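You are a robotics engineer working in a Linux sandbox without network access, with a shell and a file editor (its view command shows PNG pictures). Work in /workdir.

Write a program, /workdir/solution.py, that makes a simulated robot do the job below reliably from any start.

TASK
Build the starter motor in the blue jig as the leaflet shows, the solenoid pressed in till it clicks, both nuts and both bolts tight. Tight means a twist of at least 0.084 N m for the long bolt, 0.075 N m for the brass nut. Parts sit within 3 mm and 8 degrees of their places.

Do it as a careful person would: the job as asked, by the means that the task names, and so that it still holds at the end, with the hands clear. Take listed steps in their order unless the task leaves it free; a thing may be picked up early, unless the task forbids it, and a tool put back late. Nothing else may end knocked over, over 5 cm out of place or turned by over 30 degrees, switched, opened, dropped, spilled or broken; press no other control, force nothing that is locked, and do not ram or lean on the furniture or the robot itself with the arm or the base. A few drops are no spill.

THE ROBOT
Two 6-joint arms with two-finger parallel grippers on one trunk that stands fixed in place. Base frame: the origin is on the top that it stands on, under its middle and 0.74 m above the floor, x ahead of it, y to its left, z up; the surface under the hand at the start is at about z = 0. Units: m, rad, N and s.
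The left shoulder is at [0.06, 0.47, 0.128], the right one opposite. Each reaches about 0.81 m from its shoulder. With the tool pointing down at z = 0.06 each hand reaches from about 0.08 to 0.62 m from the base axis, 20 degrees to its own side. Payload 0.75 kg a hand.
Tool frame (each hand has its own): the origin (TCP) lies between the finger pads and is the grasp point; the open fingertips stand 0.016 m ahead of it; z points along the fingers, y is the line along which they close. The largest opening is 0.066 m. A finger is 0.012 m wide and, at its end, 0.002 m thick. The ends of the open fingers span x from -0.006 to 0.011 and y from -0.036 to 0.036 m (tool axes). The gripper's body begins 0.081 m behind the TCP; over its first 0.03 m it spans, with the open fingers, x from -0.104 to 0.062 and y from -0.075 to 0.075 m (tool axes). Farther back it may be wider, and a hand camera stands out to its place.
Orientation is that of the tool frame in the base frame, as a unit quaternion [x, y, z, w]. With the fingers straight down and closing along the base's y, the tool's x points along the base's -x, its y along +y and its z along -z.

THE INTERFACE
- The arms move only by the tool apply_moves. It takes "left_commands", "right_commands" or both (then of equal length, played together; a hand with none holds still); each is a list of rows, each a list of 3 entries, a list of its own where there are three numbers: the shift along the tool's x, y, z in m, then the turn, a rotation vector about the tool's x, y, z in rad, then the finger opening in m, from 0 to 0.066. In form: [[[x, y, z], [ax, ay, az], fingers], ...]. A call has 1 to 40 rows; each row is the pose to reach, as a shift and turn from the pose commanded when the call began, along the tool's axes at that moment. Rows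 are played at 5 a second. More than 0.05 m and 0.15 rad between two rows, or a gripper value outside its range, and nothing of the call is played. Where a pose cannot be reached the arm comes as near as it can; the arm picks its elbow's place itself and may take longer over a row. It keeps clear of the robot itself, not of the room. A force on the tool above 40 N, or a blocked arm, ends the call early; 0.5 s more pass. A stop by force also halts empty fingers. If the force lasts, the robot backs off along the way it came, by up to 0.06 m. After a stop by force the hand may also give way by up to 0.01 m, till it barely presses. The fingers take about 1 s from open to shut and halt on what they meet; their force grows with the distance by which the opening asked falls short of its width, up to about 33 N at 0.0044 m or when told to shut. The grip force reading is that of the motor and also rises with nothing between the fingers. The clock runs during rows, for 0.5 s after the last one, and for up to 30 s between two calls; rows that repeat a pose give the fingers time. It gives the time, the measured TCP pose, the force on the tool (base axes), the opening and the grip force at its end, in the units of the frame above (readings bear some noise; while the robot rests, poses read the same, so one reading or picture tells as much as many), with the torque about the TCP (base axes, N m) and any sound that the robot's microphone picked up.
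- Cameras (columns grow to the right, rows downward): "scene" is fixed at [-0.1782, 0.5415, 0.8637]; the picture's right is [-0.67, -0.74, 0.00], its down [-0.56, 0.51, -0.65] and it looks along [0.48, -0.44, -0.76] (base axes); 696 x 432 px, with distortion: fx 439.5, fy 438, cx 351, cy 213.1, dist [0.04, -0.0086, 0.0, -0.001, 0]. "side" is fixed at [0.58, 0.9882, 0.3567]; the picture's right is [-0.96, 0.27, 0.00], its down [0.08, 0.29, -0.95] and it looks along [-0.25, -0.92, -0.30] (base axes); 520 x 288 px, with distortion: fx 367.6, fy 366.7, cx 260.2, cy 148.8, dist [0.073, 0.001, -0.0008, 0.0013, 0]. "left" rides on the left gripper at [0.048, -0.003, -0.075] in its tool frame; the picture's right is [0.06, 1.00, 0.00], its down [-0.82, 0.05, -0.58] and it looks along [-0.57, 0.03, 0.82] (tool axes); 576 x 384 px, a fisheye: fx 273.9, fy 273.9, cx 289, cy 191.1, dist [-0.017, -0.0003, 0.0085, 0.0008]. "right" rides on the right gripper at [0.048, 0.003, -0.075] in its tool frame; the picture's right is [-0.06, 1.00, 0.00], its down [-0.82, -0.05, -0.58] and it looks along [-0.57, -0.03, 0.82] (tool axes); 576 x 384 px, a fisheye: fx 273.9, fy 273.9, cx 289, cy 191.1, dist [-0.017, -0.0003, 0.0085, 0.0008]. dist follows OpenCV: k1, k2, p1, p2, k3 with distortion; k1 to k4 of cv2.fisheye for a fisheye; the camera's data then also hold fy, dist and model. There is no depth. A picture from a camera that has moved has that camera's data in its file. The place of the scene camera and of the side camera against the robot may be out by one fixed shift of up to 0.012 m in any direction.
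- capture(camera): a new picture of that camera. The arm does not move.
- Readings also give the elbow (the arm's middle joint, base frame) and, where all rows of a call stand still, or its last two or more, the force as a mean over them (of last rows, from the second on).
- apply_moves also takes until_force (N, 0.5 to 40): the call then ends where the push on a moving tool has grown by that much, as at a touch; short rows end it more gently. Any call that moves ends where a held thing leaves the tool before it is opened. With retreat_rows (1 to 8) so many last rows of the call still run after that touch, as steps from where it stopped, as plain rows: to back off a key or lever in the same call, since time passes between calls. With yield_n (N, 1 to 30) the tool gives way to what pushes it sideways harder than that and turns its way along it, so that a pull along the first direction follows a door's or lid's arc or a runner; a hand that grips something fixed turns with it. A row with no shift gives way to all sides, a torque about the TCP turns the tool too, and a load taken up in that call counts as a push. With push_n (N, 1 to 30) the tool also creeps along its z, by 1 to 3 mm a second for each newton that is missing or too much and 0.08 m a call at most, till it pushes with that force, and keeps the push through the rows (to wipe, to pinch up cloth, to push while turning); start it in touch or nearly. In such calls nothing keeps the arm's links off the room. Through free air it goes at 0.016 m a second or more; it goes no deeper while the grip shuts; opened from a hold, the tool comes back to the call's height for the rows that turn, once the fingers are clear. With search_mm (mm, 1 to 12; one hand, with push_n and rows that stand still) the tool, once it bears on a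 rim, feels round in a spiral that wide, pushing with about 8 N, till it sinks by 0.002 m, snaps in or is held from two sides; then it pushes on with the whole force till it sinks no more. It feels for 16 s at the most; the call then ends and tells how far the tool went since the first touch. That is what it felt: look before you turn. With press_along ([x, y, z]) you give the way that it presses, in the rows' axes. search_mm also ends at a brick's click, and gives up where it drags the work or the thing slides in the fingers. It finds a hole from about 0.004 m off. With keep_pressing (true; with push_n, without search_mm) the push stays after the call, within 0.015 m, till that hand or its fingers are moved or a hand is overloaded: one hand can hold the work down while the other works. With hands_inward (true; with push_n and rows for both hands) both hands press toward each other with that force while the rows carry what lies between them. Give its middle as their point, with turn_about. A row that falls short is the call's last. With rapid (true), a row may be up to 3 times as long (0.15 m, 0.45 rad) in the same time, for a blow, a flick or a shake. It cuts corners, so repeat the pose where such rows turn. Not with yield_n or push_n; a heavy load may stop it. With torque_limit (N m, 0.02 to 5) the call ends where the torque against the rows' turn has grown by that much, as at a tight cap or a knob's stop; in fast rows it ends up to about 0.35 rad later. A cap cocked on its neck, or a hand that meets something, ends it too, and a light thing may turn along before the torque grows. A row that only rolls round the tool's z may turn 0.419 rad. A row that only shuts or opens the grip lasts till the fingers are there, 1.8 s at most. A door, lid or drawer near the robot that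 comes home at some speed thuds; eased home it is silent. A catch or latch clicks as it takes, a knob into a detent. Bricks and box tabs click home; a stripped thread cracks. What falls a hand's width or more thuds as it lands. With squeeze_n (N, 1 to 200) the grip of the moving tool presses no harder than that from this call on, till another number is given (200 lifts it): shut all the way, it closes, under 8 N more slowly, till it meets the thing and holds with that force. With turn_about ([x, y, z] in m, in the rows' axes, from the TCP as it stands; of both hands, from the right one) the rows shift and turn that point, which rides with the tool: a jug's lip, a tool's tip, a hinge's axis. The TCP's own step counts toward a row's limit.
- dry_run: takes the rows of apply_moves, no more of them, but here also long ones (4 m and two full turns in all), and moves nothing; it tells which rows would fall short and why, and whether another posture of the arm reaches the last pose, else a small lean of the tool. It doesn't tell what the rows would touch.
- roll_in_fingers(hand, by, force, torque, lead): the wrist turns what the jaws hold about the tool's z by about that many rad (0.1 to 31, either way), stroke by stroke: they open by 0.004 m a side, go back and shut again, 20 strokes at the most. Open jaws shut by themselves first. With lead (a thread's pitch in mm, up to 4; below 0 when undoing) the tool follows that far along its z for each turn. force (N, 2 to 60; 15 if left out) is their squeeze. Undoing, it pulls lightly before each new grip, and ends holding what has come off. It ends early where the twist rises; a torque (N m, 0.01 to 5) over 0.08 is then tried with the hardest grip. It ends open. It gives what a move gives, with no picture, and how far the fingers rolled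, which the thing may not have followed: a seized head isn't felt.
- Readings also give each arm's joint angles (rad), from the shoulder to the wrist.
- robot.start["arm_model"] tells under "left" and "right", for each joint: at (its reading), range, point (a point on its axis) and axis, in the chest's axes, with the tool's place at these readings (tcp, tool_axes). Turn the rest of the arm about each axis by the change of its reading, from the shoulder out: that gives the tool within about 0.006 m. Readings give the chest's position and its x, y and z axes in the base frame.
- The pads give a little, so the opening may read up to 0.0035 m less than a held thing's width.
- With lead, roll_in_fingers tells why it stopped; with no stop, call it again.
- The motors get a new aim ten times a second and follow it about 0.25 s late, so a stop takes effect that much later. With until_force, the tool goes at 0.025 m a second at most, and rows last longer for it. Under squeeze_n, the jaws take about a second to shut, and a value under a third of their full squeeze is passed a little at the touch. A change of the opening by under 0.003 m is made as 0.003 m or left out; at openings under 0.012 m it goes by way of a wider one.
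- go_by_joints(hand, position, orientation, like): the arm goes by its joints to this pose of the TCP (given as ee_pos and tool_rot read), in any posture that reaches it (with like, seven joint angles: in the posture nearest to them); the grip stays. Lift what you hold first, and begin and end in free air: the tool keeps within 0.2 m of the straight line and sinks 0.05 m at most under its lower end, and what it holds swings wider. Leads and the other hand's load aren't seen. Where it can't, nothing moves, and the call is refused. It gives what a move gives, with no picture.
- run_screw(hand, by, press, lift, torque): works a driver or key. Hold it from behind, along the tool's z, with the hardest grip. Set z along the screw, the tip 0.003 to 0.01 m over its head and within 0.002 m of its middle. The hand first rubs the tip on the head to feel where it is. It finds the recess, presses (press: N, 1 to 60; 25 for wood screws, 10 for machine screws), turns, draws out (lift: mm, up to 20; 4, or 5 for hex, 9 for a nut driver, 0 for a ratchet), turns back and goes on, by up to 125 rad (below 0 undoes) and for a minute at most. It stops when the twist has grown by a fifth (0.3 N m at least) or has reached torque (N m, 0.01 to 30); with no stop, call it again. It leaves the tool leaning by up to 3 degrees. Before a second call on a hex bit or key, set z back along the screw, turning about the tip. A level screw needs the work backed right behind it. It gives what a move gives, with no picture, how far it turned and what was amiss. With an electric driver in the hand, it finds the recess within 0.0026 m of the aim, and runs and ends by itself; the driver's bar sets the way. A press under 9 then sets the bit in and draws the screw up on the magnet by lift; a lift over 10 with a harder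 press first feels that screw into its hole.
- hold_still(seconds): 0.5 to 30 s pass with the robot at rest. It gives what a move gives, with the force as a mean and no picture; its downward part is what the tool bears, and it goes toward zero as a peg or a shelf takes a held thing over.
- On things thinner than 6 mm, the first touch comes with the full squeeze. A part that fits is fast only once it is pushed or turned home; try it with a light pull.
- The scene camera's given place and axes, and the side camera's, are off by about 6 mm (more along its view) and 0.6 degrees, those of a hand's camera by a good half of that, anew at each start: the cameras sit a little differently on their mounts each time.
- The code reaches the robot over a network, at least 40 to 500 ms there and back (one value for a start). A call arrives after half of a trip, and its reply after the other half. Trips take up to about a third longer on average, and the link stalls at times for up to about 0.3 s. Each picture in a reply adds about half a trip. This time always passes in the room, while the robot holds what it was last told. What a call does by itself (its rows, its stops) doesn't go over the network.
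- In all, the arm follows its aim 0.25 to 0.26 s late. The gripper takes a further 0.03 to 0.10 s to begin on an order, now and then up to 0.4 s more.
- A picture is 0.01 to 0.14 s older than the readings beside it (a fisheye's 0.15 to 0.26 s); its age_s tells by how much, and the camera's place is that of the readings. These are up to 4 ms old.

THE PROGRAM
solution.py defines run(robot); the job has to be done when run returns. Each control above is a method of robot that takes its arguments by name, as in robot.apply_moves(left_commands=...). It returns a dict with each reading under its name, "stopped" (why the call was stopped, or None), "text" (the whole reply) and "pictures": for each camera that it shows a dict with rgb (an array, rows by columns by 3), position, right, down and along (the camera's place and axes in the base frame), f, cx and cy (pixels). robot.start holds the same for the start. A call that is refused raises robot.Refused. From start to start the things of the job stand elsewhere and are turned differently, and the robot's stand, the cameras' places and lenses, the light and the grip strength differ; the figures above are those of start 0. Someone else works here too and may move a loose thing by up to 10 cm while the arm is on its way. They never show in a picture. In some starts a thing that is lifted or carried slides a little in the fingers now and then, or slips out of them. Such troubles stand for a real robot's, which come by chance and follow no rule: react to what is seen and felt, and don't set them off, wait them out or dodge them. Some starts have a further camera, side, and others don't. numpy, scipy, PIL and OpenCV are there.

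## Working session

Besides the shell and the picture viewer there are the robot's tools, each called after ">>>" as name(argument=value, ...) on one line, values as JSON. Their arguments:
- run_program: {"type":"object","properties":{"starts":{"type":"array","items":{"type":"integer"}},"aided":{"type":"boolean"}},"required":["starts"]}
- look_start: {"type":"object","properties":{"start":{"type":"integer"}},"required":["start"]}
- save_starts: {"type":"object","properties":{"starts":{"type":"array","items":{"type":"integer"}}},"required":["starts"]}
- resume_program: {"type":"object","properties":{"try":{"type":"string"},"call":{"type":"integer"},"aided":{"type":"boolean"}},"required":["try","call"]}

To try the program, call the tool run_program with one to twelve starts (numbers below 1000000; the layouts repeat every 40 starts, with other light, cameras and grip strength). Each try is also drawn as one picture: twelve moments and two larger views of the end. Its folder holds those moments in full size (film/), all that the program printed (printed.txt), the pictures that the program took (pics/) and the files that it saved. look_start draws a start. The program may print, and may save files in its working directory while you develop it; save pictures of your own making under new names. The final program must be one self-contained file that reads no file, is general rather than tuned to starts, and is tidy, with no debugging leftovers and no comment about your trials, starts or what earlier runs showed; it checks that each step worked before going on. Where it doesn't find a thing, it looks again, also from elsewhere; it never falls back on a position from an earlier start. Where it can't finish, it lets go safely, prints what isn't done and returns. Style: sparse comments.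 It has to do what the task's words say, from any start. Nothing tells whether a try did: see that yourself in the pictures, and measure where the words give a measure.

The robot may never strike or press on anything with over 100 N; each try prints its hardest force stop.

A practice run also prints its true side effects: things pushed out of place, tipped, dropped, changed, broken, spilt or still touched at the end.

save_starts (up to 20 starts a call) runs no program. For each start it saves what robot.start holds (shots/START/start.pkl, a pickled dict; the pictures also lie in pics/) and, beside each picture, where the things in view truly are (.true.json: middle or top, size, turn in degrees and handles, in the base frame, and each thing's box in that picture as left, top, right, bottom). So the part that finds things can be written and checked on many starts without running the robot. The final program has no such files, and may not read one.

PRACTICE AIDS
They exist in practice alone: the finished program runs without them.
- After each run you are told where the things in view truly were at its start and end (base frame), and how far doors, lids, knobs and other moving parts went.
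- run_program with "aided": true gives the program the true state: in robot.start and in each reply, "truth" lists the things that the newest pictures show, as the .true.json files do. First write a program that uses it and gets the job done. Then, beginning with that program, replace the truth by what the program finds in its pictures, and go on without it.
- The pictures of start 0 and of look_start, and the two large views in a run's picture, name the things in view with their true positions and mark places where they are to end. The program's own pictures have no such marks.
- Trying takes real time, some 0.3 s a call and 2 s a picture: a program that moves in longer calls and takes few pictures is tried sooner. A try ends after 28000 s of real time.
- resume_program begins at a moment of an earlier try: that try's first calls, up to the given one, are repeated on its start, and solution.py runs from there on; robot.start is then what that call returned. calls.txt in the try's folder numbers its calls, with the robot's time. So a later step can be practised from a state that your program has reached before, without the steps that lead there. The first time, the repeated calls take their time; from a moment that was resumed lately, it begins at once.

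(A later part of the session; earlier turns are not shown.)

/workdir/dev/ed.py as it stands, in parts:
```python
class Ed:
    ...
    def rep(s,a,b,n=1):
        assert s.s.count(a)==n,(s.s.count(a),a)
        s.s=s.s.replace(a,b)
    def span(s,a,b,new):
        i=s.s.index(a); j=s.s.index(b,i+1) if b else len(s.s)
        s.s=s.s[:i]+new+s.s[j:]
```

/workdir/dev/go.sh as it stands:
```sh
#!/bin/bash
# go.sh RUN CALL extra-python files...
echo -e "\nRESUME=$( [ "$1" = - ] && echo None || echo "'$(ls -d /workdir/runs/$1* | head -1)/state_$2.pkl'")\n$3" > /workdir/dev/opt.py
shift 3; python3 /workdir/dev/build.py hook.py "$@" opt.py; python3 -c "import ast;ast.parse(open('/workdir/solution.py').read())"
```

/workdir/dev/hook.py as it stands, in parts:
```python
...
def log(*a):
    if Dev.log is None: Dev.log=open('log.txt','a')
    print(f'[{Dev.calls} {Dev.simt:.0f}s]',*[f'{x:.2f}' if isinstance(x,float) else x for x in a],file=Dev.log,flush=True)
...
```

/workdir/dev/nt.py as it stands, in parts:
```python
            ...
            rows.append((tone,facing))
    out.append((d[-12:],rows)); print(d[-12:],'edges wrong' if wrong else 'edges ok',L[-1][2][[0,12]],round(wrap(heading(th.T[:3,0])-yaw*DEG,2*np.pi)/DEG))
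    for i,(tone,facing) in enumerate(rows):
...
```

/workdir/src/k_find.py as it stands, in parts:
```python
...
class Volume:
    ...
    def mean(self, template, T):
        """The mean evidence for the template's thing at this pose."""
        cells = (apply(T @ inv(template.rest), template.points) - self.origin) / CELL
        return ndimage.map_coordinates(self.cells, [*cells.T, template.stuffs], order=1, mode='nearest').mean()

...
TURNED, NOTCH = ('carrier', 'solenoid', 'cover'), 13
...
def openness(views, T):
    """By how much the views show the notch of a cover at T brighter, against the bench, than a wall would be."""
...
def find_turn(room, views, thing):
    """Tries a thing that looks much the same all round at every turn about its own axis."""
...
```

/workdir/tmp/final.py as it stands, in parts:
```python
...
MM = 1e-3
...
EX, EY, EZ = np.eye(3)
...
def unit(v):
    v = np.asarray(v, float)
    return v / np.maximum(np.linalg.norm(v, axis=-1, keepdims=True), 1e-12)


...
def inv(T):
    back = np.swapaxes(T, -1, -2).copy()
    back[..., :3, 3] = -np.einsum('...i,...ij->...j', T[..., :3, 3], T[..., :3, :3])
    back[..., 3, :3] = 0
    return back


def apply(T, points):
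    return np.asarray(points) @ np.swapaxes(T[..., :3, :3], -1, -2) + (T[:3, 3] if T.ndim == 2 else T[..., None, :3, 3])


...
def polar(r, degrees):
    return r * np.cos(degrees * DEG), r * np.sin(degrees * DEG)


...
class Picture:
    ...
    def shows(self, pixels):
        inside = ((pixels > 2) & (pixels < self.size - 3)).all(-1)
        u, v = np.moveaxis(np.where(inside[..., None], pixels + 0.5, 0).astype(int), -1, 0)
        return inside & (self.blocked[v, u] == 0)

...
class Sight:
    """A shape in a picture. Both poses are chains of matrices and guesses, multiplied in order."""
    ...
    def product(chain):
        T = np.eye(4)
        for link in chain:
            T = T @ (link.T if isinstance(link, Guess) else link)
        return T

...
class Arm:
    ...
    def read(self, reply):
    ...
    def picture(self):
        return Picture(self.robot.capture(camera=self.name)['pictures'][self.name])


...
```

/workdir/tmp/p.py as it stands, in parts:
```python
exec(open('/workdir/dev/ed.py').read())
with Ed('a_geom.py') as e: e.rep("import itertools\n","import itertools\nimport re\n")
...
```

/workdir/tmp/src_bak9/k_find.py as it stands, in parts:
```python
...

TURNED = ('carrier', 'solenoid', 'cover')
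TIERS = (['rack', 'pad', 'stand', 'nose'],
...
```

```bash
cd /workdir; cat src/k_find.py
```

```text
# ---------------------------------------------------------------- telling parts from the bench

TONES = np.array([[0.3, 0.5, 0.2], [1, 0, -1], [-0.5, 1, -0.5]], 'f4')
# Swatches of each stuff: log brightness, red over blue and greenness, all against the bench's.
SWATCHES = {
    DARK: [(-0.5, -0.29, 0), (-0.9, -0.3, 0), (-1.6, -0.25, 0), (-0.65, 0.01, 0), (-1.3, 0.03, 0.01)],
    STEEL: [(0.5, -0.35, 0.01), (0.1, -0.35, 0.01), (-0.5, -0.3, 0.02), (-0.4, 0, -0.01)],
    BRASS: [(0.2, 0.2, 0.14), (0, 0.45, 0.24), (-0.3, 0.73, 0.32)],
    COPPER: [(0.1, 0.35, -0.01), (-0.3, 0.4, -0.02), (-0.7, 0.6, -0.03)],
    CREAM: [(0.35, -0.21, 0.06), (0.05, -0.15, 0.07)],
    BLUE: [(-0.1, -0.7, -0.04), (-0.3, -1.1, -0.03), (-0.8, -1, 0)],
    WOOD: [(0.3, 0.16, 0.06), (0.2, 0.1, 0.08), (-0.45, 0.36, 0.07)],
    GOLD: [(0.6, -0.21, 0.05), (0.3, -0.08, 0.11), (-0.1, -0.04, 0.11), (-0.5, 0.22, 0.1)],
    OLIVE: [(-0.1, 0.35, 0.16), (-0.5, 0.35, 0.15), (-0.8, 0.46, 0.17)],
    WHITE: [(0.5, -0.38, 0), (0.25, -0.42, -0.01)]}
SHADES = np.array([0.08, 0.04, 0.0125], 'f4')
CELL = 0.005


def bell(x, spread):
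    return np.exp(-0.5 * ((x / np.float32(spread)) ** 2).sum(-1)) / np.float32(np.prod(spread))


@functools.cache
def likelihoods():
    """For every step of colour, its log likelihood on the bare bench and on each stuff."""
    tones = ((np.indices((64, 64, 64)).reshape(3, -1).T - 40) * SHADES + (0, 0.32, 0.1)).astype('f4')
    bench = sum(bell(tones - (-0.15 * n, 0.02 * n, 0), np.multiply((0.07, 0.03, 0.01), 1 + 0.2 * n)) * 0.2 ** n for n in range(5))
    stuffs = [np.mean([bell(tones - swatch, (0.24, 0.07, 0.02) + np.abs(swatch) * (0.05, 0.2, 0.2)) for swatch in swatches], 0)
              for swatches in SWATCHES.values()]
    return np.log(np.array([bench, *stuffs], 'f4').T + 12)


class Patchwork:
    """A view at half size: its colours, where its rays meet the bench, and the bench's own colour there."""

    def __init__(self, room, view):
        picture, self.view = view.picture, view
        self.tones = cv2.transform(np.log(cv2.resize(picture.rgb, None, fx=0.5, fy=0.5, interpolation=cv2.INTER_AREA) + np.float32(6)), TONES)
        pixels = np.moveaxis(np.mgrid[0.5:picture.size[1]:2, 0.5:picture.size[0]:2][::-1], 0, -1)
        camera, other = Sight.product(view.camera), room.other(view.arm)
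        self.eye, self.rays = camera[:3, 3], (picture.rays(pixels) @ camera[:3, :3].T).astype('f4')
        reach = self.eye[2] / np.maximum(-self.rays[..., 2], 0.2)
        self.ground = self.eye + reach[..., None] * self.rays
        self.open = picture.shows(pixels) & (self.rays[..., 2] < -0.2)
        for *centre, radius in np.r_[room.posts + (0, 0, 0, 0.003), room.balls(other, other.q), room.balls(view.arm, view.q)[:len(UPPER_ARM) + 3]]:
            along = self.rays @ (centre - self.eye)
            depth = np.sqrt(np.maximum(along ** 2 - norm(centre - self.eye) ** 2 + radius ** 2, 0))
            self.open &= (depth == 0) | (along < 0) | (along - depth > reach)
        self.open &= ~self.under(room.named('leaflet')[0])
        inner = self.open & (np.abs(self.ground - room.named('jig')[0].middle) < (0.35, 0.55, 1)).all(-1)
        self.usual = np.median(self.tones[inner if inner.any() else self.open], 0)
        self.bench = np.broadcast_to(self.usual, self.tones.shape)
        for spread in ((0.5, 0.12, 0.04), (0.25, 0.08, 0.03), (0.15, 0.06, 0.02), (0.12, 0.05, 0.02)):
            weight = (self.open * bell(self.tones - self.bench, spread) * np.prod(spread))[..., None]
            sums = np.concatenate([weight * (self.tones - self.usual), weight], -1).astype('f4')
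            sums = cv2.resize(cv2.GaussianBlur(cv2.resize(sums, None, fx=0.25, fy=0.25, interpolation=cv2.INTER_AREA), (0, 0), 3.5), None, fx=4, fy=4)
            self.bench = self.usual + sums[..., :3] / (sums[..., 3:] + 0.003)

    def under(self, thing):
        """The pixels that a known thing covers, with a rim."""
        ray, covered = thing.middle - self.eye, np.zeros(self.open.shape, np.uint8)
        k = self.open & (self.rays @ unit(ray) > np.sqrt(max(0, 1 - (thing.shape.radius / norm(ray)) ** 2)))
        back = inv(thing.T)
        covered[k] = thing.shape.hides(apply(back, self.ground[k]), apply(back, self.eye))
        return cv2.dilate(covered, np.ones((5, 5))) > 0

    def evidence(self, things):
        """For each pixel, its weight and the weighted evidence for each stuff, beyond what the known things explain."""
        steps = np.clip((self.tones - self.bench - (0, 0.32, 0.1)) / SHADES + 40.5, 0, 63).astype(int)
        odds = likelihoods()[steps @ (4096, 64, 1)]
        known, covered = odds[..., 0].copy(), np.zeros(self.open.shape, bool)
        for thing in things:
            k = self.under(thing)
            known[k], covered[k] = np.maximum(known[k], odds[k][:, np.unique(thing.shape.skin_stuff)].max(1)), True
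        odds = np.clip(odds - known[..., None], np.where(covered, 0, -3)[..., None].astype('f4'), 3)
        odds[..., 0] = 1
        return odds * (self.open * np.where(covered, 0.4, 1).astype('f4'))[..., None]


class Template:
    """A shape at rest, as points that show from above, each with its stuff."""

    def __init__(self, name, rest, yaws, doubt):
        self.name, self.rest, self.doubt = name, rest, doubt
        self.turns = spin(2, np.arange(yaws) * 2 * np.pi / yaws)
        shape, weights = shape_of(name), 0
        for way in unit([EZ, *(np.r_[polar(0.6, a), 1] for a in range(0, 360, 60))]) @ rest[:3, :3]:
            seen = ~shape.hides(shape.skin + 1.5 * shape.cell * shape.skin_normals, shape.centre + 0.3 * way)
            weights = weights + seen * np.maximum(shape.skin_normals @ way, 0)
        k = np.searchsorted(np.cumsum(weights), (np.arange(100) + 0.5) / 100 * weights.sum())
        self.points, self.stuffs = apply(rest, shape.skin[k] - 0.001 * shape.skin_normals[k]), shape.skin_stuff[k]
        self.size = len(thinned(apply(rest, shape.skin) * (1, 1, 0), 0.004)) ** 0.5


@functools.cache
def templates(name):
    """The ways in which a thing may lie."""
    shape = shape_of(name)
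    turns = {'nose': 36, 'brushes': 16, 'cover': 16, 'rack': 48, 'pad': 24, 'stand': 24}.get(name, 1)
    found = [Template(name, shape.resting(EZ), turns, 0)] * (name != 'bolt')
    if name in PARTS:
        for up in (EX, -EZ, -EX, EY, -EY)[:1 if name == 'bolt' else 5 if PARTS[name].keyed else 2]:
            rest = shape.resting(up)
            if all(rest[2, :3] @ other.rest[2, :3] < 0.9 for other in found):
                found.append(Template(name, rest, *((turns, 0.5) if lean_of(rest) > 2.9 else (24, 0.3 if shape.rough else 0.15))))
    return found


class Volume:
    """The evidence for each stuff in every cell of the space over the bench."""

    def __init__(self, room, views):
        self.origin, size = np.array([-0.08, -0.75, 0]), (170, 300)
        self.things = [t for t in room.things if not (t.lost or t.covered or t.name == 'leaflet')]
        self.cells = np.zeros((*size, 28, 11), 'f4')
        for view in views:
            patchwork = Patchwork(room, view)
            evidence, back = patchwork.evidence(self.things), inv(Sight.product(view.camera))
            middle = np.clip((np.median(patchwork.ground[patchwork.open], 0) - self.origin)[:2] // CELL, 0, size).astype(int)
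            part = tuple(slice(max(m - 65, 0), min(m + 65, n)) for m, n in zip(middle, size))
            ground = apply(back, np.moveaxis(np.mgrid[(*part, slice(1))], 0, -1)[:, :, 0] * CELL + self.origin)
            for level in range(self.cells.shape[2]):
                points = (ground + level * CELL * back[:3, 2]).astype('f4')
                pixels = (view.picture.pixels(points) / 2 - 0.25).astype('f4')
                weight = np.minimum(0.09 / (points * points).sum(-1, keepdims=True), 1) ** 1.5
                self.cells[(*part, level)] += weight * cv2.remap(evidence, pixels, None, cv2.INTER_LINEAR)
        for row in self.cells:
            row /= row[..., :1] + 0.3
        best = self.cells[..., 1:].max(-1)
        patches, _ = ndimage.label(ndimage.binary_opening(best[..., 0] < -1.5, iterations=2))
        bare = np.isin(patches, np.flatnonzero(np.bincount(patches.ravel()) > 400)[1:])
        if not bare.any():
            raise Trouble("the bench isn't in view")
        bench = cv2.fillConvexPoly(np.zeros(size, np.uint8), cv2.convexHull(np.argwhere(bare)[:, ::-1]), 1)
        sites = np.argwhere(ndimage.binary_erosion(bench, iterations=2) & ndimage.binary_dilation(best.max(-1) > 0.3))
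        self.sites = np.c_[sites * CELL + self.origin[:2], np.zeros(len(sites))]
        self.sites = self.sites[(np.linalg.norm(self.sites[:, None] - room.posts[:, :3], axis=-1) > room.posts[:, 3]).all(1)]
        for thing in self.things:
            for _ in range(15 * (thing.name in ('jig', 'rack', 'pad'))):
                solid = thing.shape.distance(apply(inv(thing.T), self.sites + 0.002 * EZ), 0.001) < 0
                self.sites[solid, 2] += 0.004

    def mean(self, template, T):
        """The mean evidence for the template's thing at this pose."""
        cells = (apply(T @ inv(template.rest), template.points) - self.origin) / CELL
        return ndimage.map_coordinates(self.cells, [*cells.T, template.stuffs], order=1, mode='nearest').mean()

    def search(self, template):
        """The mean evidence for the template at each site, and the best turn there."""
        strides, flat = np.array(self.cells.strides[:3]) // self.cells.itemsize, self.cells.ravel()
        starts = np.round((self.sites - self.origin) / CELL).astype(int) @ strides
        offsets = np.round(apply(template.turns, template.points) / CELL).astype(int) @ strides + template.stuffs
        scores = np.array([sum(flat.take(starts + offset, mode='clip') for offset in row) / len(row) for row in offsets])
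        return scores.max(0), scores.argmax(0)


def best_views(views, thing, count):
    """The views that show most of a thing."""
    def worth(view):
        points = apply(inv(Sight.product(view.camera)) @ thing.T, thing.shape.skin[:60])
        return view.picture.shows(view.picture.pixels(points)).mean() ** 2 / norm(points.mean(0)) ** 2

    return [view for view in sorted(views, key=worth, reverse=True)[:count] if worth(view) > 0.5]


def settle(room, views, thing, place=0.004, twirl=0.15, lean=0.03):
    """Fits a thing that is roughly placed to the edges in the views; gives its sights."""
    guess = Guess(thing.T, (place, place, 0.0015 + 0.02 * lean), (lean, lean, twirl), thing.shape.middle)
    sights = sights_of(room, best_views(views, thing, 4), [thing], {thing: [guess]})
    nudges = [Guess(s.view.tool.T, 0.001, 0.002) for s in sights]
    for s, nudge in zip(sights, nudges):
        s.camera, s.rough = [nudge, s.view.arm.mount], 0.0
    for _ in range(1 if lean < 0.1 else 3):
        hunt(sights, guess, 1600)
    fit(sights, [guess, *nudges], (2, 1.5, 1, 0.7))
    thing.T = guess.T
    return sights


def credit(sights):
    """The agreement, less where other things hide most of what should be seen."""
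    whole = sum(len(outline(s.picture, s.shape, s.relative())) for s in sights)
    return agreement(sights) * min(1, 2.5 * sum(len(s.k) for s in sights) / (whole + 1))


def touches(room, thing, gap):
    skin = apply(thing.T, thing.shape.skin[:300])
    return any(t.shape.distance(apply(inv(t.T), skin), gap).min() < gap for t in room.things
               if t is not thing and not t.lost and norm(t.middle - thing.middle) < t.shape.radius + thing.shape.radius + gap)


def stand_up(room, thing):
    """Puts a thing that stands free and nearly upright on the bench exactly so."""
    if lean_of(thing.T) < 0.2 and thing.T[2, 3] < 0.0025 and not touches(room, thing, 0.002):
        level = pose(axes=upright(thing.T)[:3, :3])
        thing.T = shift(*(thing.middle - apply(level, thing.shape.middle))[:2]) @ level


def clashes(thing, other):
    """Whether two things would have to reach into each other."""
    if norm(thing.middle - other.middle) > thing.shape.radius + other.shape.radius:
        return False
    small, large = sorted((thing, other), key=lambda t: t.shape.radius)
    points = apply(small.T, small.shape.skin[:300])
    away = large.shape.distance(apply(inv(large.T), points), 0.02)
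    if large.name not in PARTS:
        return (away < (0.015 if large.name == 'leaflet' else -0.003)).mean() > 0.25
    rim = ConvexHull(apply(large.T, large.shape.skin)[:, :2]).equations
    return (away < 0.002).mean() > 0.2 or ((points[:, :2] @ rim[:, :2].T + rim[:, 2]).max(1) < 0).mean() > 0.5


def blocked(room, thing):
    return any(clashes(thing, other) for other in room.things if not other.lost)


def identify(room, views, missing, shunned, wary):
    """Finds as many of the missing things as the views show, the surest first; gives those found."""
    volume, found = Volume(room, views), []
    kinds = [template for name in sorted({t.name for t in missing}) for template in templates(name)]
    means, turns = (np.array(table) for table in zip(*map(volume.search, kinds)))
    worth = np.array([kind.size * (1 - kind.doubt) for kind in kinds])
    hopes, checked = (means + 0.3) * (means > 0) * worth[:, None], []
    for spot in shunned:
        hopes[:, np.linalg.norm((volume.sites - spot)[:, :2], axis=1) < 0.025] = 0
    for _ in range(400):
        wanted = {t.name: t for t in missing if t not in found}
        hopes[[kind.name not in wanted for kind in kinds]] = 0
        checked = [c for c in checked if c[1].name in wanted and not any(clashes(c[1], t) for t in found[-1:])]
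        score, best = max(checked, key=lambda c: c[0], default=(0, None))
        if score > hopes.max(initial=0):
            thing = wanted[best.name]
            thing.T, thing.lost, thing.examined = best.T, False, False
            found.append(thing)
            log('found', thing.name, score, best.note, thing.middle / MM, lean_of(thing.T) / DEG)
            checked = [c for c in checked if c[1] is not best]
            hopes[:, cKDTree(apply(thing.T, thing.shape.skin)[:, :2]).query(volume.sites[:, :2])[0] < 0.004 * (thing.name in PARTS)] = 0
            continue
        if not hopes.any():
            break
        k, site = np.unravel_index(hopes.argmax(), hopes.shape)
        kind, place = kinds[k], volume.sites[site]
        thing = Thing(kind.name, pose(place) @ kind.turns[turns[k, site]] @ kind.rest)
        hopes[k, np.linalg.norm(volume.sites - place, axis=1) < 0.5 * thing.shape.radius + 0.008] = 0
        if not blocked(room, thing):
            edges, mean = credit(settle(room, views, thing)), volume.mean(kind, thing.T)
            if kind.name in PARTS and edges < 0.5 < mean and touches(room, thing, 0.006):
                leaning = Thing(kind.name, thing.T)
                if (better := credit(settle(room, views, leaning, 0.005, 0.2, 0.2))) > edges + 0.08:
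                    thing, edges, mean = leaning, better, volume.mean(kind, leaning.T)
            thing.note = np.array([edges * 10, mean])
            Dev.tried.append((thing.name, thing.T, edges, mean, kind.size))
            if edges > (0.46 if wary else 0.36) and mean > (0.6 if wary else 0.1) and not blocked(room, thing):
                checked.append((mean * worth[k] * min(1, (edges - 0.25) / 0.45), thing))
    return found


def adjust(room, views):
    """Fits the loose things and the views' hands together."""
    things = [t for t in room.things if not (t.lost or t.seated) and t.name not in ('jig', 'leaflet')]
    guesses = {t: [Guess(t.T, (0.004, 0.004, 0.0005), (0.02, 0.02, 0.05), t.shape.middle)] for t in things}
    built = [t for t in room.things if t.name == 'jig' or t.seated and not t.covered]
    sights = sights_of(room, views, [*built, *things], guesses)
    fit(sights, [*(chain[0] for chain in guesses.values()), *(view.tool for view in views)], (2.5, 2, 1.5, 1, 0.7))
    for thing in things:
        thing.T = guesses[thing][0].T
        stand_up(room, thing)


def find_bolts(room, views, missing):
    """Looks for the missing bolts in the holes of their stand."""
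    for stand, x in itertools.product(room.named('stand'), (-0.022, 0.022)):
        bolt, lost = Thing('bolt', stand.T @ shift(x, 0, 0.004)), [t for t in missing if t.name == 'bolt' and t.lost]
        taken = any(norm(t.middle - bolt.middle) < 0.02 for t in room.named('bolt') if not t.lost)
        if lost and not stand.lost and not taken and agreement(settle(room, views, bolt, 0.002, 0.4)) > 0.36:
            lost[0].T, lost[0].lost = bolt.T, False
            log('bolt', tw(inv(stand.T) @ bolt.T))


TURNED, NOTCH = ('carrier', 'solenoid', 'cover'), 13
TIERS = (['rack', 'pad', 'stand', 'nose'],
         ['barrel', 'solenoid', 'cover', 'brushes', 'ring', 'bearing', 'armature', 'pinion', 'carrier'],
         ['plunger', 'planet', 'nut', 'bolt'])


def recognise(room, views, shunned=(), wary=False):
    """Looks for all that is lost in these views, the large things first; if wary, takes only what is plain to see."""
    for tier in TIERS:
        find_bolts(room, views, [t for t in room.things if t.name in tier])
        missing = [t for t in room.things if t.lost and t.name in tier]
        if missing and identify(room, views, missing, shunned, wary):
            adjust(room, views)


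def openness(views, T):
    """By how much the views show the notch of a cover at T brighter, against the bench, than a wall would be."""
    out, total = np.array([(*polar(1, NOTCH + a), 0) for a in range(-30, 31, 5)]), 0
    points = MM * np.array([out * r + z * EZ for r, z in ((35.4, 4), (35.4, 8), (42, 0), (46, 0))])
    for view in views:
        M = inv(Sight.product(view.camera)) @ T
        pixels = view.picture.pixels(apply(M, points))
        tone = np.log(cv2.remap(view.picture.rgb, pixels.astype('f4'), None, cv2.INTER_LINEAR).mean(-1) + 6)
        facing = np.maximum((unit(inv(M)[:3, 3] - points[0]) * out).sum(-1) - 0.12, 0) * view.picture.shows(pixels).all(0)
        total += facing @ np.tanh(2 * (tone[:2].mean(0) - tone[2:].mean(0) + 0.72))
    return total


def find_turn(room, views, thing):
    """Tries a thing that looks much the same all round at every turn about its own axis."""
    start, trials = thing.T, []
    for angle in np.arange(8 if thing.name == 'carrier' else 24) * 15 * DEG:
        thing.T = start @ rz(angle)
        trials.append((support(settle(room, views, thing, 0.001, 0.12, 0.02 if lean_of(start) < 0.5 else 0.09)), thing.T))
    thing.T = max(trials, key=lambda trial: trial[0])[1]
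    log('turn', thing.name, (np.array([t[0] for t in trials]) * 1000).astype(int))
```

```bash
cd /workdir; cat src/k_survey.py
```

```text
# ---------------------------------------------------------------- finding the parts

WAYS_OF_LOOKING = (-EZ, unit((-0.3, 0.6, -1)))


def view_of(room, arm, target, distances=(0.3, 0.34), rises=(55, 65, 77, 89), way=-EZ):
    """Brings the hand's camera to the target, looking along this way if it can; gives a list of one view or none."""
    q, frames = viewpoints(arm, target, distances, rises, 0.15)
    cost = 0.5 * np.abs((q - arm.q) * [1, 1, 1, 1, 1, 0.5]).max(1) - np.minimum(slack(q) / 0.2, 1)
    q = q[np.argsort(cost + 8 * np.linalg.norm(frames[:, :3, 3] - target, axis=1) - 3 * frames[:, :3, 2] @ way)]
    if len(q):
        room.make_way(arm, q[:1])
    if arm.opening < OPEN:
        room.rise(arm)
        arm.set_fingers(OPEN)
    if not room.visit(arm, q):
        return []
    arm.forget()
    return [View(arm)]


def look_round(room, arm, way=-EZ):
    """Views of the arm's half of the bench."""
    targets = [(0.1, 0.2), (0.18, 0.08), (0.3, 0.12), (0.43, 0.07), (0.46, 0.2), (0.58, 0.27), (0.58, 0.44), (0.45, 0.54),
               (0.42, 0.37), (0.3, 0.54), (0.28, 0.4), (0.27, 0.26), (0.14, 0.31)]
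    views = [view for x, y in targets for view in view_of(room, arm, np.array([x, y * arm.side, 0]), way=way)]
    room.park(arm)
    return views


def nearest_view(room, target, **wishes):
    """A view from the hand on the target's side or, failing that, from the other one."""
    for arm in sorted(room.arms, key=lambda arm: -arm.side * target[1]):
        if not arm.held and (views := view_of(room, arm, target, **wishes)):
            return views
    return []


def find_leaflet(room, jig):
    """Fits the leaflet, which stands behind the jig and before the wall."""
    behind = jig.T @ rz(np.pi / 2)
    room.wall = np.r_[behind[:3, 0], behind[:3, 0] @ behind[:3, 3] + 0.405]
    picture = room.scene()
    leaflet = Guess(behind @ shift(0.22, -0.02), (0.012, 0.04, 0.002), (0.003, 0.003, 0.03))
    sights = [Sight(picture, [picture.given], shape_of('leaflet'), [leaflet])]
    hunt(sights, leaflet, 10000)
    fit(sights, [leaflet])
    log('leaflet', tw(inv(behind) @ leaflet.T), sights[0].match())
    return Thing('leaflet', leaflet.T)


def wake(room):
    """Calibrates both arms at the jig; gives the views taken for that."""
    views = []
    for arm in room.arms:
        arm.find_aim()
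        calibrate_mount(arm)
    for arm in room.arms:
        room.park(arm)
    jig = find_jig(room)
    room.things += [jig, find_leaflet(room, jig)]
    for arm in room.arms:
        calibrate_arm(room, arm, jig, views)
        room.park(arm)
    return views


def survey(room, names):
    """Finds these things, looking over the bench again from another side while any is missing."""
    views = wake(room)
    room.things += [Thing(name, shift(0.5), lost=True) for name in names]
    for way in WAYS_OF_LOOKING:
        for arm in room.arms:
            views += look_round(room, arm, way * (1, arm.side, 1))
        recognise(room, views)
        room.learn(views)
        if not any(t.lost for t in room.things):
            break
    for thing in room.things:
        if thing.name in TURNED and not thing.lost:
            find_turn(room, views, thing)
    room.floor = 0.0


def search(room, thing, way, shunned):
    """Looks for a lost thing round its last place, then farther off, then all over the bench, but not at shunned spots."""
    views, last = [], np.clip(thing.middle, (0.12, -0.55, 0), (0.6, 0.55, 0))
    for arm in room.arms:
        room.rise(arm)
    for radius, count in [(0.07, 3), (0.16, 6)] * (not shunned) + [(None, 0)]:
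        for angle in range(count):
            views += nearest_view(room, last + (*polar(radius, 360 * angle / count), 0), way=way)
        for arm in room.arms * (not count):
            views += look_round(room, arm, way * (1, arm.side, 1))
        with contextlib.suppress(Trouble):
            recognise(room, views, shunned, wary=bool(count or shunned))
        if not thing.lost:
            return


def examine(room, thing):
    """Looks at a part from close by, from two sides, unless it plainly stands as it was found."""
    plain = lean_of(thing.T) < 0.1 and not PARTS[thing.name].keyed and thing.name not in TURNED
    if thing.examined or plain:
        return
    views, notched = [], thing.name == 'cover' and lean_of(thing.T) < 0.3 and thing.T[2, 3] < 0.015
    axis = heading(thing.T[:3, 0] if notched else thing.T[:3, 2] if lean_of(thing.T) > 0.5 else -thing.middle)
    for angle in (NOTCH, NOTCH + 180) if notched else (-50, 50):
        way = -unit((*polar(1, axis / DEG + angle), 1 if notched else 1.3))
        views += nearest_view(room, thing.middle, distances=(0.19, 0.23), rises=(45, 55, 70), way=way)
    if views:
        before = thing.T
        adjust(room, views)
        if thing.name in TURNED:
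            find_turn(room, views, thing)
        if notched:
            log('notch', openness(views, thing.T), openness(views, thing.T @ rz(np.pi)))
            thing.T = max((thing.T, thing.T @ rz(np.pi)), key=lambda T: openness(views, T))
        seen = agreement(settle(room, views, thing, 0.001, 0.03))
        log('examine', thing.name, len(views), tw(inv(before) @ thing.T), seen, lean_of(thing.T) / DEG)
        if seen < 0.3:
            thing.T, thing.lost = before, True
            raise Trouble(f"the {thing.name} isn't where it was")
    thing.examined = True
```

```bash
cd /workdir; cat > tmp/e1.py <<'EOF'
exec(open('/workdir/dev/ed.py').read())
with Ed('k_find.py') as e:
    e.rep("TURNED, NOTCH = ('carrier', 'solenoid', 'cover'), 13","TURNED = ('carrier', 'solenoid', 'cover')")
    e.span("def openness(views, T):","def find_turn(", '''def openness(views, T):
    """How plainly the views show the notch of a cover at T brighter than the wall at both its sides."""
    out, total = np.array([(*polar(1, a), 0) for a in (-50, -45, -40, *range(-20, 21, 5), 40, 45, 50)]), 0
    points = MM * np.array([out * 35.4 + z * EZ for z in (4, 8)])
    for view in views:
        M = inv(Sight.product(view.camera)) @ T
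        pixels = view.picture.pixels(apply(M, points))
        tone = np.log(cv2.remap(view.picture.rgb, pixels.astype('f4'), None, cv2.INTER_LINEAR).mean(-1) + 6).mean(0)
        facing = max(unit(inv(M)[:3, 3] - points[0, 7])[0] - 0.05, 0) * view.picture.shows(pixels).all()
        total += facing * np.tanh(4 * (tone[3:-3].mean() - np.r_[tone[:3], tone[-3:]].mean() - 0.03))
    return total


''')
with Ed('k_survey.py') as e:
    e.rep("(NOTCH, NOTCH + 180)","(0, 180)")
EOF
python3 tmp/e1.py; grep -n "def find_turn" src/k_find.py; cat dev/ed.py; sed -i 's|^    out.append((d\[-12:\],rows)); print(d\[-12:\],|    out.append((d[-12:],rows)); print(d[-12:],round(openness(views,th.T),2),round(openness(views,th.T@rz(np.pi)),2),|' dev/nt.py; dev/go.sh - 0 'MAXTIME=3200; MAXTROUBLE=25' x8.py; timeout 500 python3 dev/nt.py 2>&1 | grep -v "^    "
```

```text
310:def find_turn(room, views, thing):
class Ed:
    def __init__(s,n): s.p='/workdir/src/'+n; s.s=open(s.p).read()
    def __enter__(s): return s
    def __exit__(s,t,*a):
        if t is None: open(s.p,'w').write(s.s)
    def rep(s,a,b,n=1):
        assert s.s.count(a)==n,(s.s.count(a),a)
        s.s=s.s.replace(a,b)
    def span(s,a,b,new):
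        i=s.s.index(a); j=s.s.index(b,i+1) if b else len(s.s)
        s.s=s.s[:i]+new+s.s[j:]
062_start182 0.25 -0.31 edges ok [143 119] -1
062_start185 0.15 -0.43 edges ok [117 139] 1
062_start186 0.05 -0.32 edges ok [123 142] 1
062_start189 0.08 -0.26 edges ok [158 137] -1
062_start190 0.26 -0.31 edges ok [144 112] 1
062_start191 0.27 -0.3 edges ok [150 122] 0
062_start193 0.3 -0.35 edges ok [108 104] 1
062_start194 0.07 -0.11 edges ok [173 157] 0
064_start185 0.29 -0.41 edges ok [142 120] 3
064_start194 0.06 -0.11 edges ok [173 155] 0
064_start195 0.48 -0.05 edges ok [133 129] 0
064_start196 0.3 -0.14 edges ok [132 123] 0
064_start198 0.27 -0.37 edges ok [109  96] 1
064_start199 0.32 -0.25 edges ok [138 123] 0
064_start203 0.02 -0.32 edges ok [121 133] 0
064_start215 0.44 -0.34 edges ok [131 120] 0
064_start220 0.06 -0.21 edges ok [141 124] 0
```

```bash
cd /workdir; cat src/l_job.py src/j_screws.py
```

```text
# ---------------------------------------------------------------- the job

def seats():
    """The leaflet's steps."""
    return [
        Seat('nose', 'jig', (0, 0, 42.9), [19]),
        Seat('pinion', 'nose', (0, 0, -22.8), [97], drop=24),
        Seat('ring', 'nose', (0, 0, 55.6), [17], hides=['pinion']),
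        Seat('carrier', 'nose', (0, 0, -1.1), [88, 66], drop=24),
        *[Seat('planet', 'carrier', (*pin, 64.7), [21], drop=9) for pin in PLANET_PINS],
        Seat('bearing', 'nose', (0, 0, 77.6), [9], slop=1.5, hides=['carrier', 'planet']),
        Seat('armature', 'nose', (0, 0, 63.6), [31]),
        Seat('barrel', 'nose', (0, 0, 67.6), [122, 26], hides=['ring', 'bearing']),
        Seat('plunger', 'nose', (*SIDE_BORE, 41.2), [31], drop=12),
        Seat('solenoid', 'nose', (*SIDE_BORE, 62), [31, 11], hides=['plunger']),
        Seat('brushes', 'nose', (0, 0, 157.6), [36, 20]),
        Seat('nut', 'solenoid', (*STUDS[0], 89.8), [14], drop=9),
        Seat('nut', 'solenoid', (*STUDS[1], 87), [16.8], drop=9),
        Seat('cover', 'nose', (0, 0, 157.4), [33, 15], hides=['armature']),
        *[Seat('bolt', 'nose', (*ear, 63.9), [123, 45, 7], slop=2.2, through='cover') for ear in EARS]]


class Job:
    def __init__(self, robot):
        self.room, self.todo, self.placing = Room(robot), [], None
        self.fitter = Fitter(self.room)
        *parts, one, other = seats()
        self.catch = next(seat for seat in parts if seat.name == 'solenoid')
        for seat in parts:
            after = {'solenoid': ['click'], 'nut': ['tighten']}.get(seat.name, [])
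            self.todo += [(action, seat) for action in ['place', *after]]
        self.todo += [('place', one), ('place', other), ('snug', other), ('tighten', one), ('tighten', other)]

    def work(self):
        if not self.room.things:
            survey(self.room, ['rack', 'pad', 'stand', *(seat.name for seat in seats())])
        while self.todo:
            action, seat = self.todo[0]
            checkpoint(self, action + ' ' + seat.name)
            getattr(self, action)(seat)
            self.todo.pop(0)
            self.mend()

    def mend(self):
        """Presses the solenoid in again if it was heard to pop out."""
        if not self.room.latched and ('click', self.catch) not in self.todo:
            self.click(self.catch)

    def loose(self, seat):
        """The part to take next; it is looked for if it has got lost, and elsewhere if it can't be taken where it seems to be."""
        things = [t for t in self.room.named(seat.name) if not t.seated]
        thing = min(things, key=lambda t: (not t.lost, norm(t.middle - seat.on.middle)))
        thing.tries += 1
        thing.lost |= thing.tries == 5
        thing.misses += [thing.middle] * bool(thing.lost)
        if thing.lost and norm((thing.middle - seat.at(0)[:3, 3])[:2]) < 0.04:
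            self.fitter.look_into(thing, seat)
        for way, shunned in zip(WAYS_OF_LOOKING, (thing.misses * (thing.tries == 5 or len(thing.misses) > 1), [])):
            if thing.lost:
                search(self.room, thing, way, shunned)
        return thing

    def carry(self, thing, seat, failed):
        """Takes a part to its seat or, where it has to be taken anew for that, to a free spot on the bench."""
        fitter, arm = self.fitter, self.room.holder
        if arm:
            fitter.withdraw(arm)
            plan, direct = Plan(self.room, thing, seat), True
        else:
            examine(self.room, thing)
            plan = Plan(self.room, thing, seat)
            arm, k, way, direct = plan.pick(failed)
            failed.append((arm, k))
            fitter.take(arm, thing, plan.part.tools[k], plan.part.widths[k], *way)
        for _ in range(2 * direct):
            arm.forget()
            if way := plan.way_in(arm):
                try:
                    fitter.insert(arm, seat, *way)
                    fitter.inspect(thing, seat)
                    return
                except Trouble as trouble:
                    log('TROUBLE in insert', trouble)
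                    if not arm.held:
                        raise
                    fitter.withdraw(arm)
        fitter.set_down(arm, Plan(self.room, thing, seat) if direct else plan)
        thing.examined = not direct and thing.name != 'carrier'
        failed.clear()

    def place(self, seat):
        seat.find_in(self.room)
        if seat is self.catch:
            self.room.sounds.clear()
        self.placing, failed, reason = seat, [], "it didn't stay there"
        for _ in range(12):
            try:
                thing = self.room.holder.held if self.room.holder else self.loose(seat)
                if thing.lost:
                    reason = "it wasn't found"
                    break
                if not thing.seated:
                    self.carry(thing, seat, failed)
                if thing.seated:
                    seat.thing, seat.screwing = thing, None
                    for other in self.room.things:
                        other.covered |= other.name in seat.hides
                    return
            except Trouble as trouble:
                reason = trouble
                log('TROUBLE', trouble)
                dev_trouble(self)
            if seat.catches > 45:
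                break
        raise Trouble(f"the {seat.name} couldn't be put in its place: {reason}")

    def click(self, seat):
        for attempt in range(5):
            if self.room.latched:
                seat.thing.T = shift(z=seat.at(-0.0012)[2, 3] - seat.thing.T[2, 3]) @ seat.thing.T
                return
            if attempt and not self.fitter.look_into(seat.thing, seat):
                self.place(seat)
            with contextlib.suppress(Trouble):
                self.fitter.click_in(seat.thing, seat.on)
        if not self.room.latched:
            raise Trouble("the solenoid didn't click")

    def snug(self, seat):
        """Leaves a bolt just short of home, so that the cover stays level while the other one is tightened."""
        self.tighten(seat, 0.0018)

    def tighten(self, seat, short=0.0):
        """Runs a screw home; one that is gone, or whose thread hasn't caught, is put on anew."""
        reason = "it didn't come tight"
        for _ in range(16):
            screwing = seat.screwing = seat.screwing or Screwing(self.fitter, seat)
            try:
                if screwing.run(short):
                    return
            except Trouble as trouble:
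                reason = trouble
                log('TROUBLE', trouble)
                dev_trouble(self)
            if screwing.misses > 4 or screwing.left <= -ENGAGED:
                if screwing.misses <= 4 and screwing.higher < 0.003:
                    break
                seat.thing.seated, seat.thing.lost, seat.thing.T = False, True, seat.at(0)
                self.place(seat)
        raise Trouble(f"a {seat.name} didn't run home: {reason}")

    def clear_away(self):
        """Sets down what is still held and takes both hands away."""
        for _ in range(2):
            with contextlib.suppress(Trouble):
                if arm := self.room.holder:
                    self.fitter.withdraw(arm)
                    self.fitter.set_down(arm, Plan(self.room, arm.held, self.placing))
        for arm in self.room.arms:
            with contextlib.suppress(Trouble):
                if arm.held:
                    self.fitter.lower(arm, lambda z, T=arm.part: shift(z=z - T[2, 3]) @ T, 0)
                    self.fitter.let_go(arm, 0.01)
                self.room.rise(arm)
            with contextlib.suppress(Trouble):
                self.room.park(arm)


def run(robot):
    job = Job(robot)
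    try:
        job.work()
        print('The starter motor is built.')
    except Trouble as trouble:
        print(f'Stopped: {trouble}. Not done:', ', '.join(f'{action} {seat.name}' for action, seat in job.todo))
    finally:
        job.clear_away()


# ---------------------------------------------------------------- nuts and bolts

class Thread:
    """A screw's pitch, the fingers' gap on its flats and on its flange, and the height for the fingertips, in mm."""

    def __init__(self, *sizes):
        self.pitch, self.flats, self.flange, self.hold = np.array(sizes) * MM


THREADS = {'nut': Thread(1.25, 12.3, 16.4, 4), 'bolt': Thread(0.8, 9.5, 12.9, 128.4)}
ENGAGED, LOOSE = 0.007, 0.0195
TWIST = 0.12


class Screwing:
    """Runs a screw down and tightens it with strokes of the wrist, telling its height by counting the turns."""

    def __init__(self, fitter, seat):
        self.fitter, self.room, self.screw, self.seat = fitter, fitter.room, seat.thing, seat
        self.thread, self.arm, self.slant = THREADS[seat.name], None, None
        self.left, self.higher, self.stalls, self.misses = ENGAGED, 0.0, 0, 0

    @property
    def height(self):
        return max(self.left, 0) + self.higher

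    @property
    def place(self):
        return shift(*self.seat.at(-ENGAGED)[:3, 3]) @ shift(z=self.height)

    def posture(self, arm, slant, back=0.0):
        """Joint angles that put the wrist's axis through the screw's flats."""
        flats = self.place @ shift(z=self.thread.hold + 0.002)
        return arm.solve(flats @ slant @ shift(z=0.002 - TIP - back - arm.tip[2, 3]) @ arm.tip)

    def window(self, arm, slant):
        """The best span for the wrist, one that keeps the fingers free and near level: its merit and both ends."""
        angles = np.linspace(-2.9, 2.9, 59)
        q = np.c_[np.tile(self.posture(arm, slant, 0.003)[:5], (len(angles), 1)), angles]
        free = np.min([self.room.clearance(arm, q, gap, 0.003, [self.screw], np.zeros((0, 4)))
                       for gap in (self.thread.flange, LOOSE)], 0)
        rocking = np.abs(arm.frames(q)[-1][:, 2, 1])
        merit = np.minimum(np.minimum(free / 0.003, (0.33 - rocking) / 0.12), 1)
        return max((merit[i:j + 1].min() + 0.25 * np.log(j - i) - 0.003 * abs(angles[i] - arm.q[5]), angles[i], angles[j])
                   for i in range(len(angles)) for j in range(i + 6, min(i + 47, len(angles))))

    def choose_hand(self):
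        """Takes the hand and the slant that have the best window with the least lean and a bent elbow."""
        tilts, ways = (a.ravel() for a in np.meshgrid(np.arange(0, 33, 2) * DEG, AZIMUTHS * DEG, indexing='ij'))
        slants, options = spin(2, ways) @ spin(1, tilts) @ spin(2, -ways) @ DOWN, []
        for arm in self.room.arms:
            arm.forget()
            q = np.array([self.posture(arm, slants, back) for back in (0, 0.015)]) * [1, 1, 1, 1, 1, 0]
            score = np.where(slack(q).min(0) > 0.02, -tilts - 2 * np.maximum(0.9 - q[0, :, 2], 0) ** 2, -np.inf)
            for _ in range(5):
                k = score.argmax()
                if np.isfinite(score[k]):
                    options.append((score[k] + 0.3 * self.window(arm, shift(z=-self.height) @ slants[k])[0], arm, slants[k]))
                score[slants[:, :3, 2] @ slants[k, :3, 2] > np.cos(4.5 * DEG)] = -np.inf
        if not options:
            raise Trouble(f'neither hand can turn the {self.screw.name}')
        _, self.arm, self.slant = max(options, key=lambda option: option[0])
        log('driver', self.arm.name, lean_of(self.slant @ DOWN) / DEG, self.posture(self.arm, self.slant)[2], np.array(self.window(self.arm, self.slant)) * [10, 57, 57])

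    def look(self):
        """Finds where the hand stands to the motor."""
        guess = Guess(self.place @ rz(heading(self.screw.T[:3, 0])), (0.0003, 0.0003, 0.002), (0.003, 0.003, 0.3))
        sights = self.fitter.study([View(self.arm)], {self.screw: [guess]}, self.seat.socket)
        log('  look', self.left / MM, self.higher / MM, tw(inv(self.place) @ guess.T)[:3], agreement(sights, self.screw), dev_screw(self.screw))
        self.screw.T = self.place @ rz(heading(guess.T[:3, 0]))
        if agreement(sights) < 0.25:
            self.arm.forget()
            raise Trouble("the motor isn't where it was")

    def centre(self):
        arm = self.arm
        for _ in range(6):
            q = np.r_[self.posture(arm, self.slant)[:5], arm.q[5]]
            miss = (arm.frames(q)[-1] - arm.tool)[:3, 3]
            log('  centre', miss / MM)
            if norm(miss * [1, 1, 0.7]) < 0.001:
                break
            arm.follow([q], 0.03)

    def feel(self):
        """The fingers' gap tells whether they hold the flats, or are too low or too high for that."""
        gap, thread = self.arm.gap, self.thread
        if gap < thread.flats - 0.0012:
            self.higher, self.misses = max(self.higher - 0.0012, -0.0015 - max(self.left, 0)), self.misses + 1
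            raise Trouble(f'the fingers came off the {self.screw.name}')
        if gap > thread.flange + 0.002:
            raise Trouble(f'the fingers met something beside the {self.screw.name}')
        self.misses, self.higher = 0, self.higher + 0.0004 if gap > thread.flange - 0.0009 else 0.96 * self.higher

    def open_fingers(self):
        for _ in range(2):
            if self.arm.gap < LOOSE - 0.0015 or self.arm.opening < LOOSE:
                self.arm.relax(LOOSE, squeeze_n=200)

    def twist_home(self, last):
        """Turns on slowly with the hardest grip; tells whether the twist stopped that twice running."""
        arm, stops = self.arm, 0
        arm.set_fingers(0, squeeze_n=200)
        while stops == 1 or not stops and arm.aimed[5] < last - 0.05:
            stopped = arm.roll(min(max(last, arm.q[5] + 0.3), JOINT_HIGH[5] + 0.1), 0.04, TWIST)
            log('  tighten', bool(stopped), arm.q[5] / DEG, arm.gap / MM, arm.torque[2])
            self.feel()
            stops = stops + 1 if 'torque' in stopped else 0
        return stops == 2

    def stroke(self, short):
        """Takes the screw anew and turns it; tells whether it came tight."""
        arm, per_radian = self.arm, self.thread.pitch / (2 * np.pi)
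        _, first, last = self.window(arm, self.slant)
        if arm.roll(first, 0.4, 0.12):
            raise Trouble('the open fingers caught on something')
        self.centre()
        last = min(last, first + (self.left - short) / per_radian + 0.1) if short else last
        near = self.left - (last - first) * per_radian < 0.0008
        arm.relax(0, squeeze_n=18 if near else 10)
        log('  grip', arm.gap / MM, arm.force)
        self.feel()
        start, stopped = arm.q[5], ''
        try:
            stopped = arm.roll(last, 0.12 if near else 0.4, 0.06)
            tight = 'torque' in stopped and self.twist_home(last)
        finally:
            share = 1 if arm.gap > self.thread.flats - 0.0012 else 0.7 if stopped else 0
            self.left -= (arm.q[5] - start) * per_radian * share
        log('stroke', first / DEG, last / DEG, (arm.q[5] - start) / DEG, tight, arm.gap / MM, arm.force, self.left / MM, (arm.tool[2, 3] - TIP - self.place[2, 3] - self.thread.hold) / MM)
        self.feel()
        self.open_fingers()
        self.stalls = self.stalls + 1 if tight else 0
        return tight

    def run(self, short=0.0):
        """Tells whether the screw is home and tight, or as far short of that as asked."""
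        self.choose_hand()
        arm, room = self.arm, self.room
        over = np.r_[self.posture(arm, self.slant, 0.015)[:5], self.window(arm, self.slant)[1]]
        room.make_way(arm, [over, np.r_[over[:5], over[5] + 2], np.r_[over[:5], over[5] + 4]])
        arm.set_fingers(LOOSE + 0.004)
        room.travel(arm, over)
        self.look()
        try:
            self.centre()
            arm.set_fingers(LOOSE)
            looked = np.inf
            while self.left > (short or -ENGAGED):
                if self.left < looked - 0.002:
                    self.look()
                    looked = self.left
                if self.stroke(short):
                    if self.left > 0.002 and self.stalls < 3:
                        raise Trouble(f'the {self.screw.name} stalled early')
                    return True
            return bool(short)
        finally:
            self.open_fingers()
            arm.go(arm.tool @ shift(z=-0.025), 0.06)
            self.screw.T = self.place @ rz(heading(self.screw.T[:3, 0]))
```

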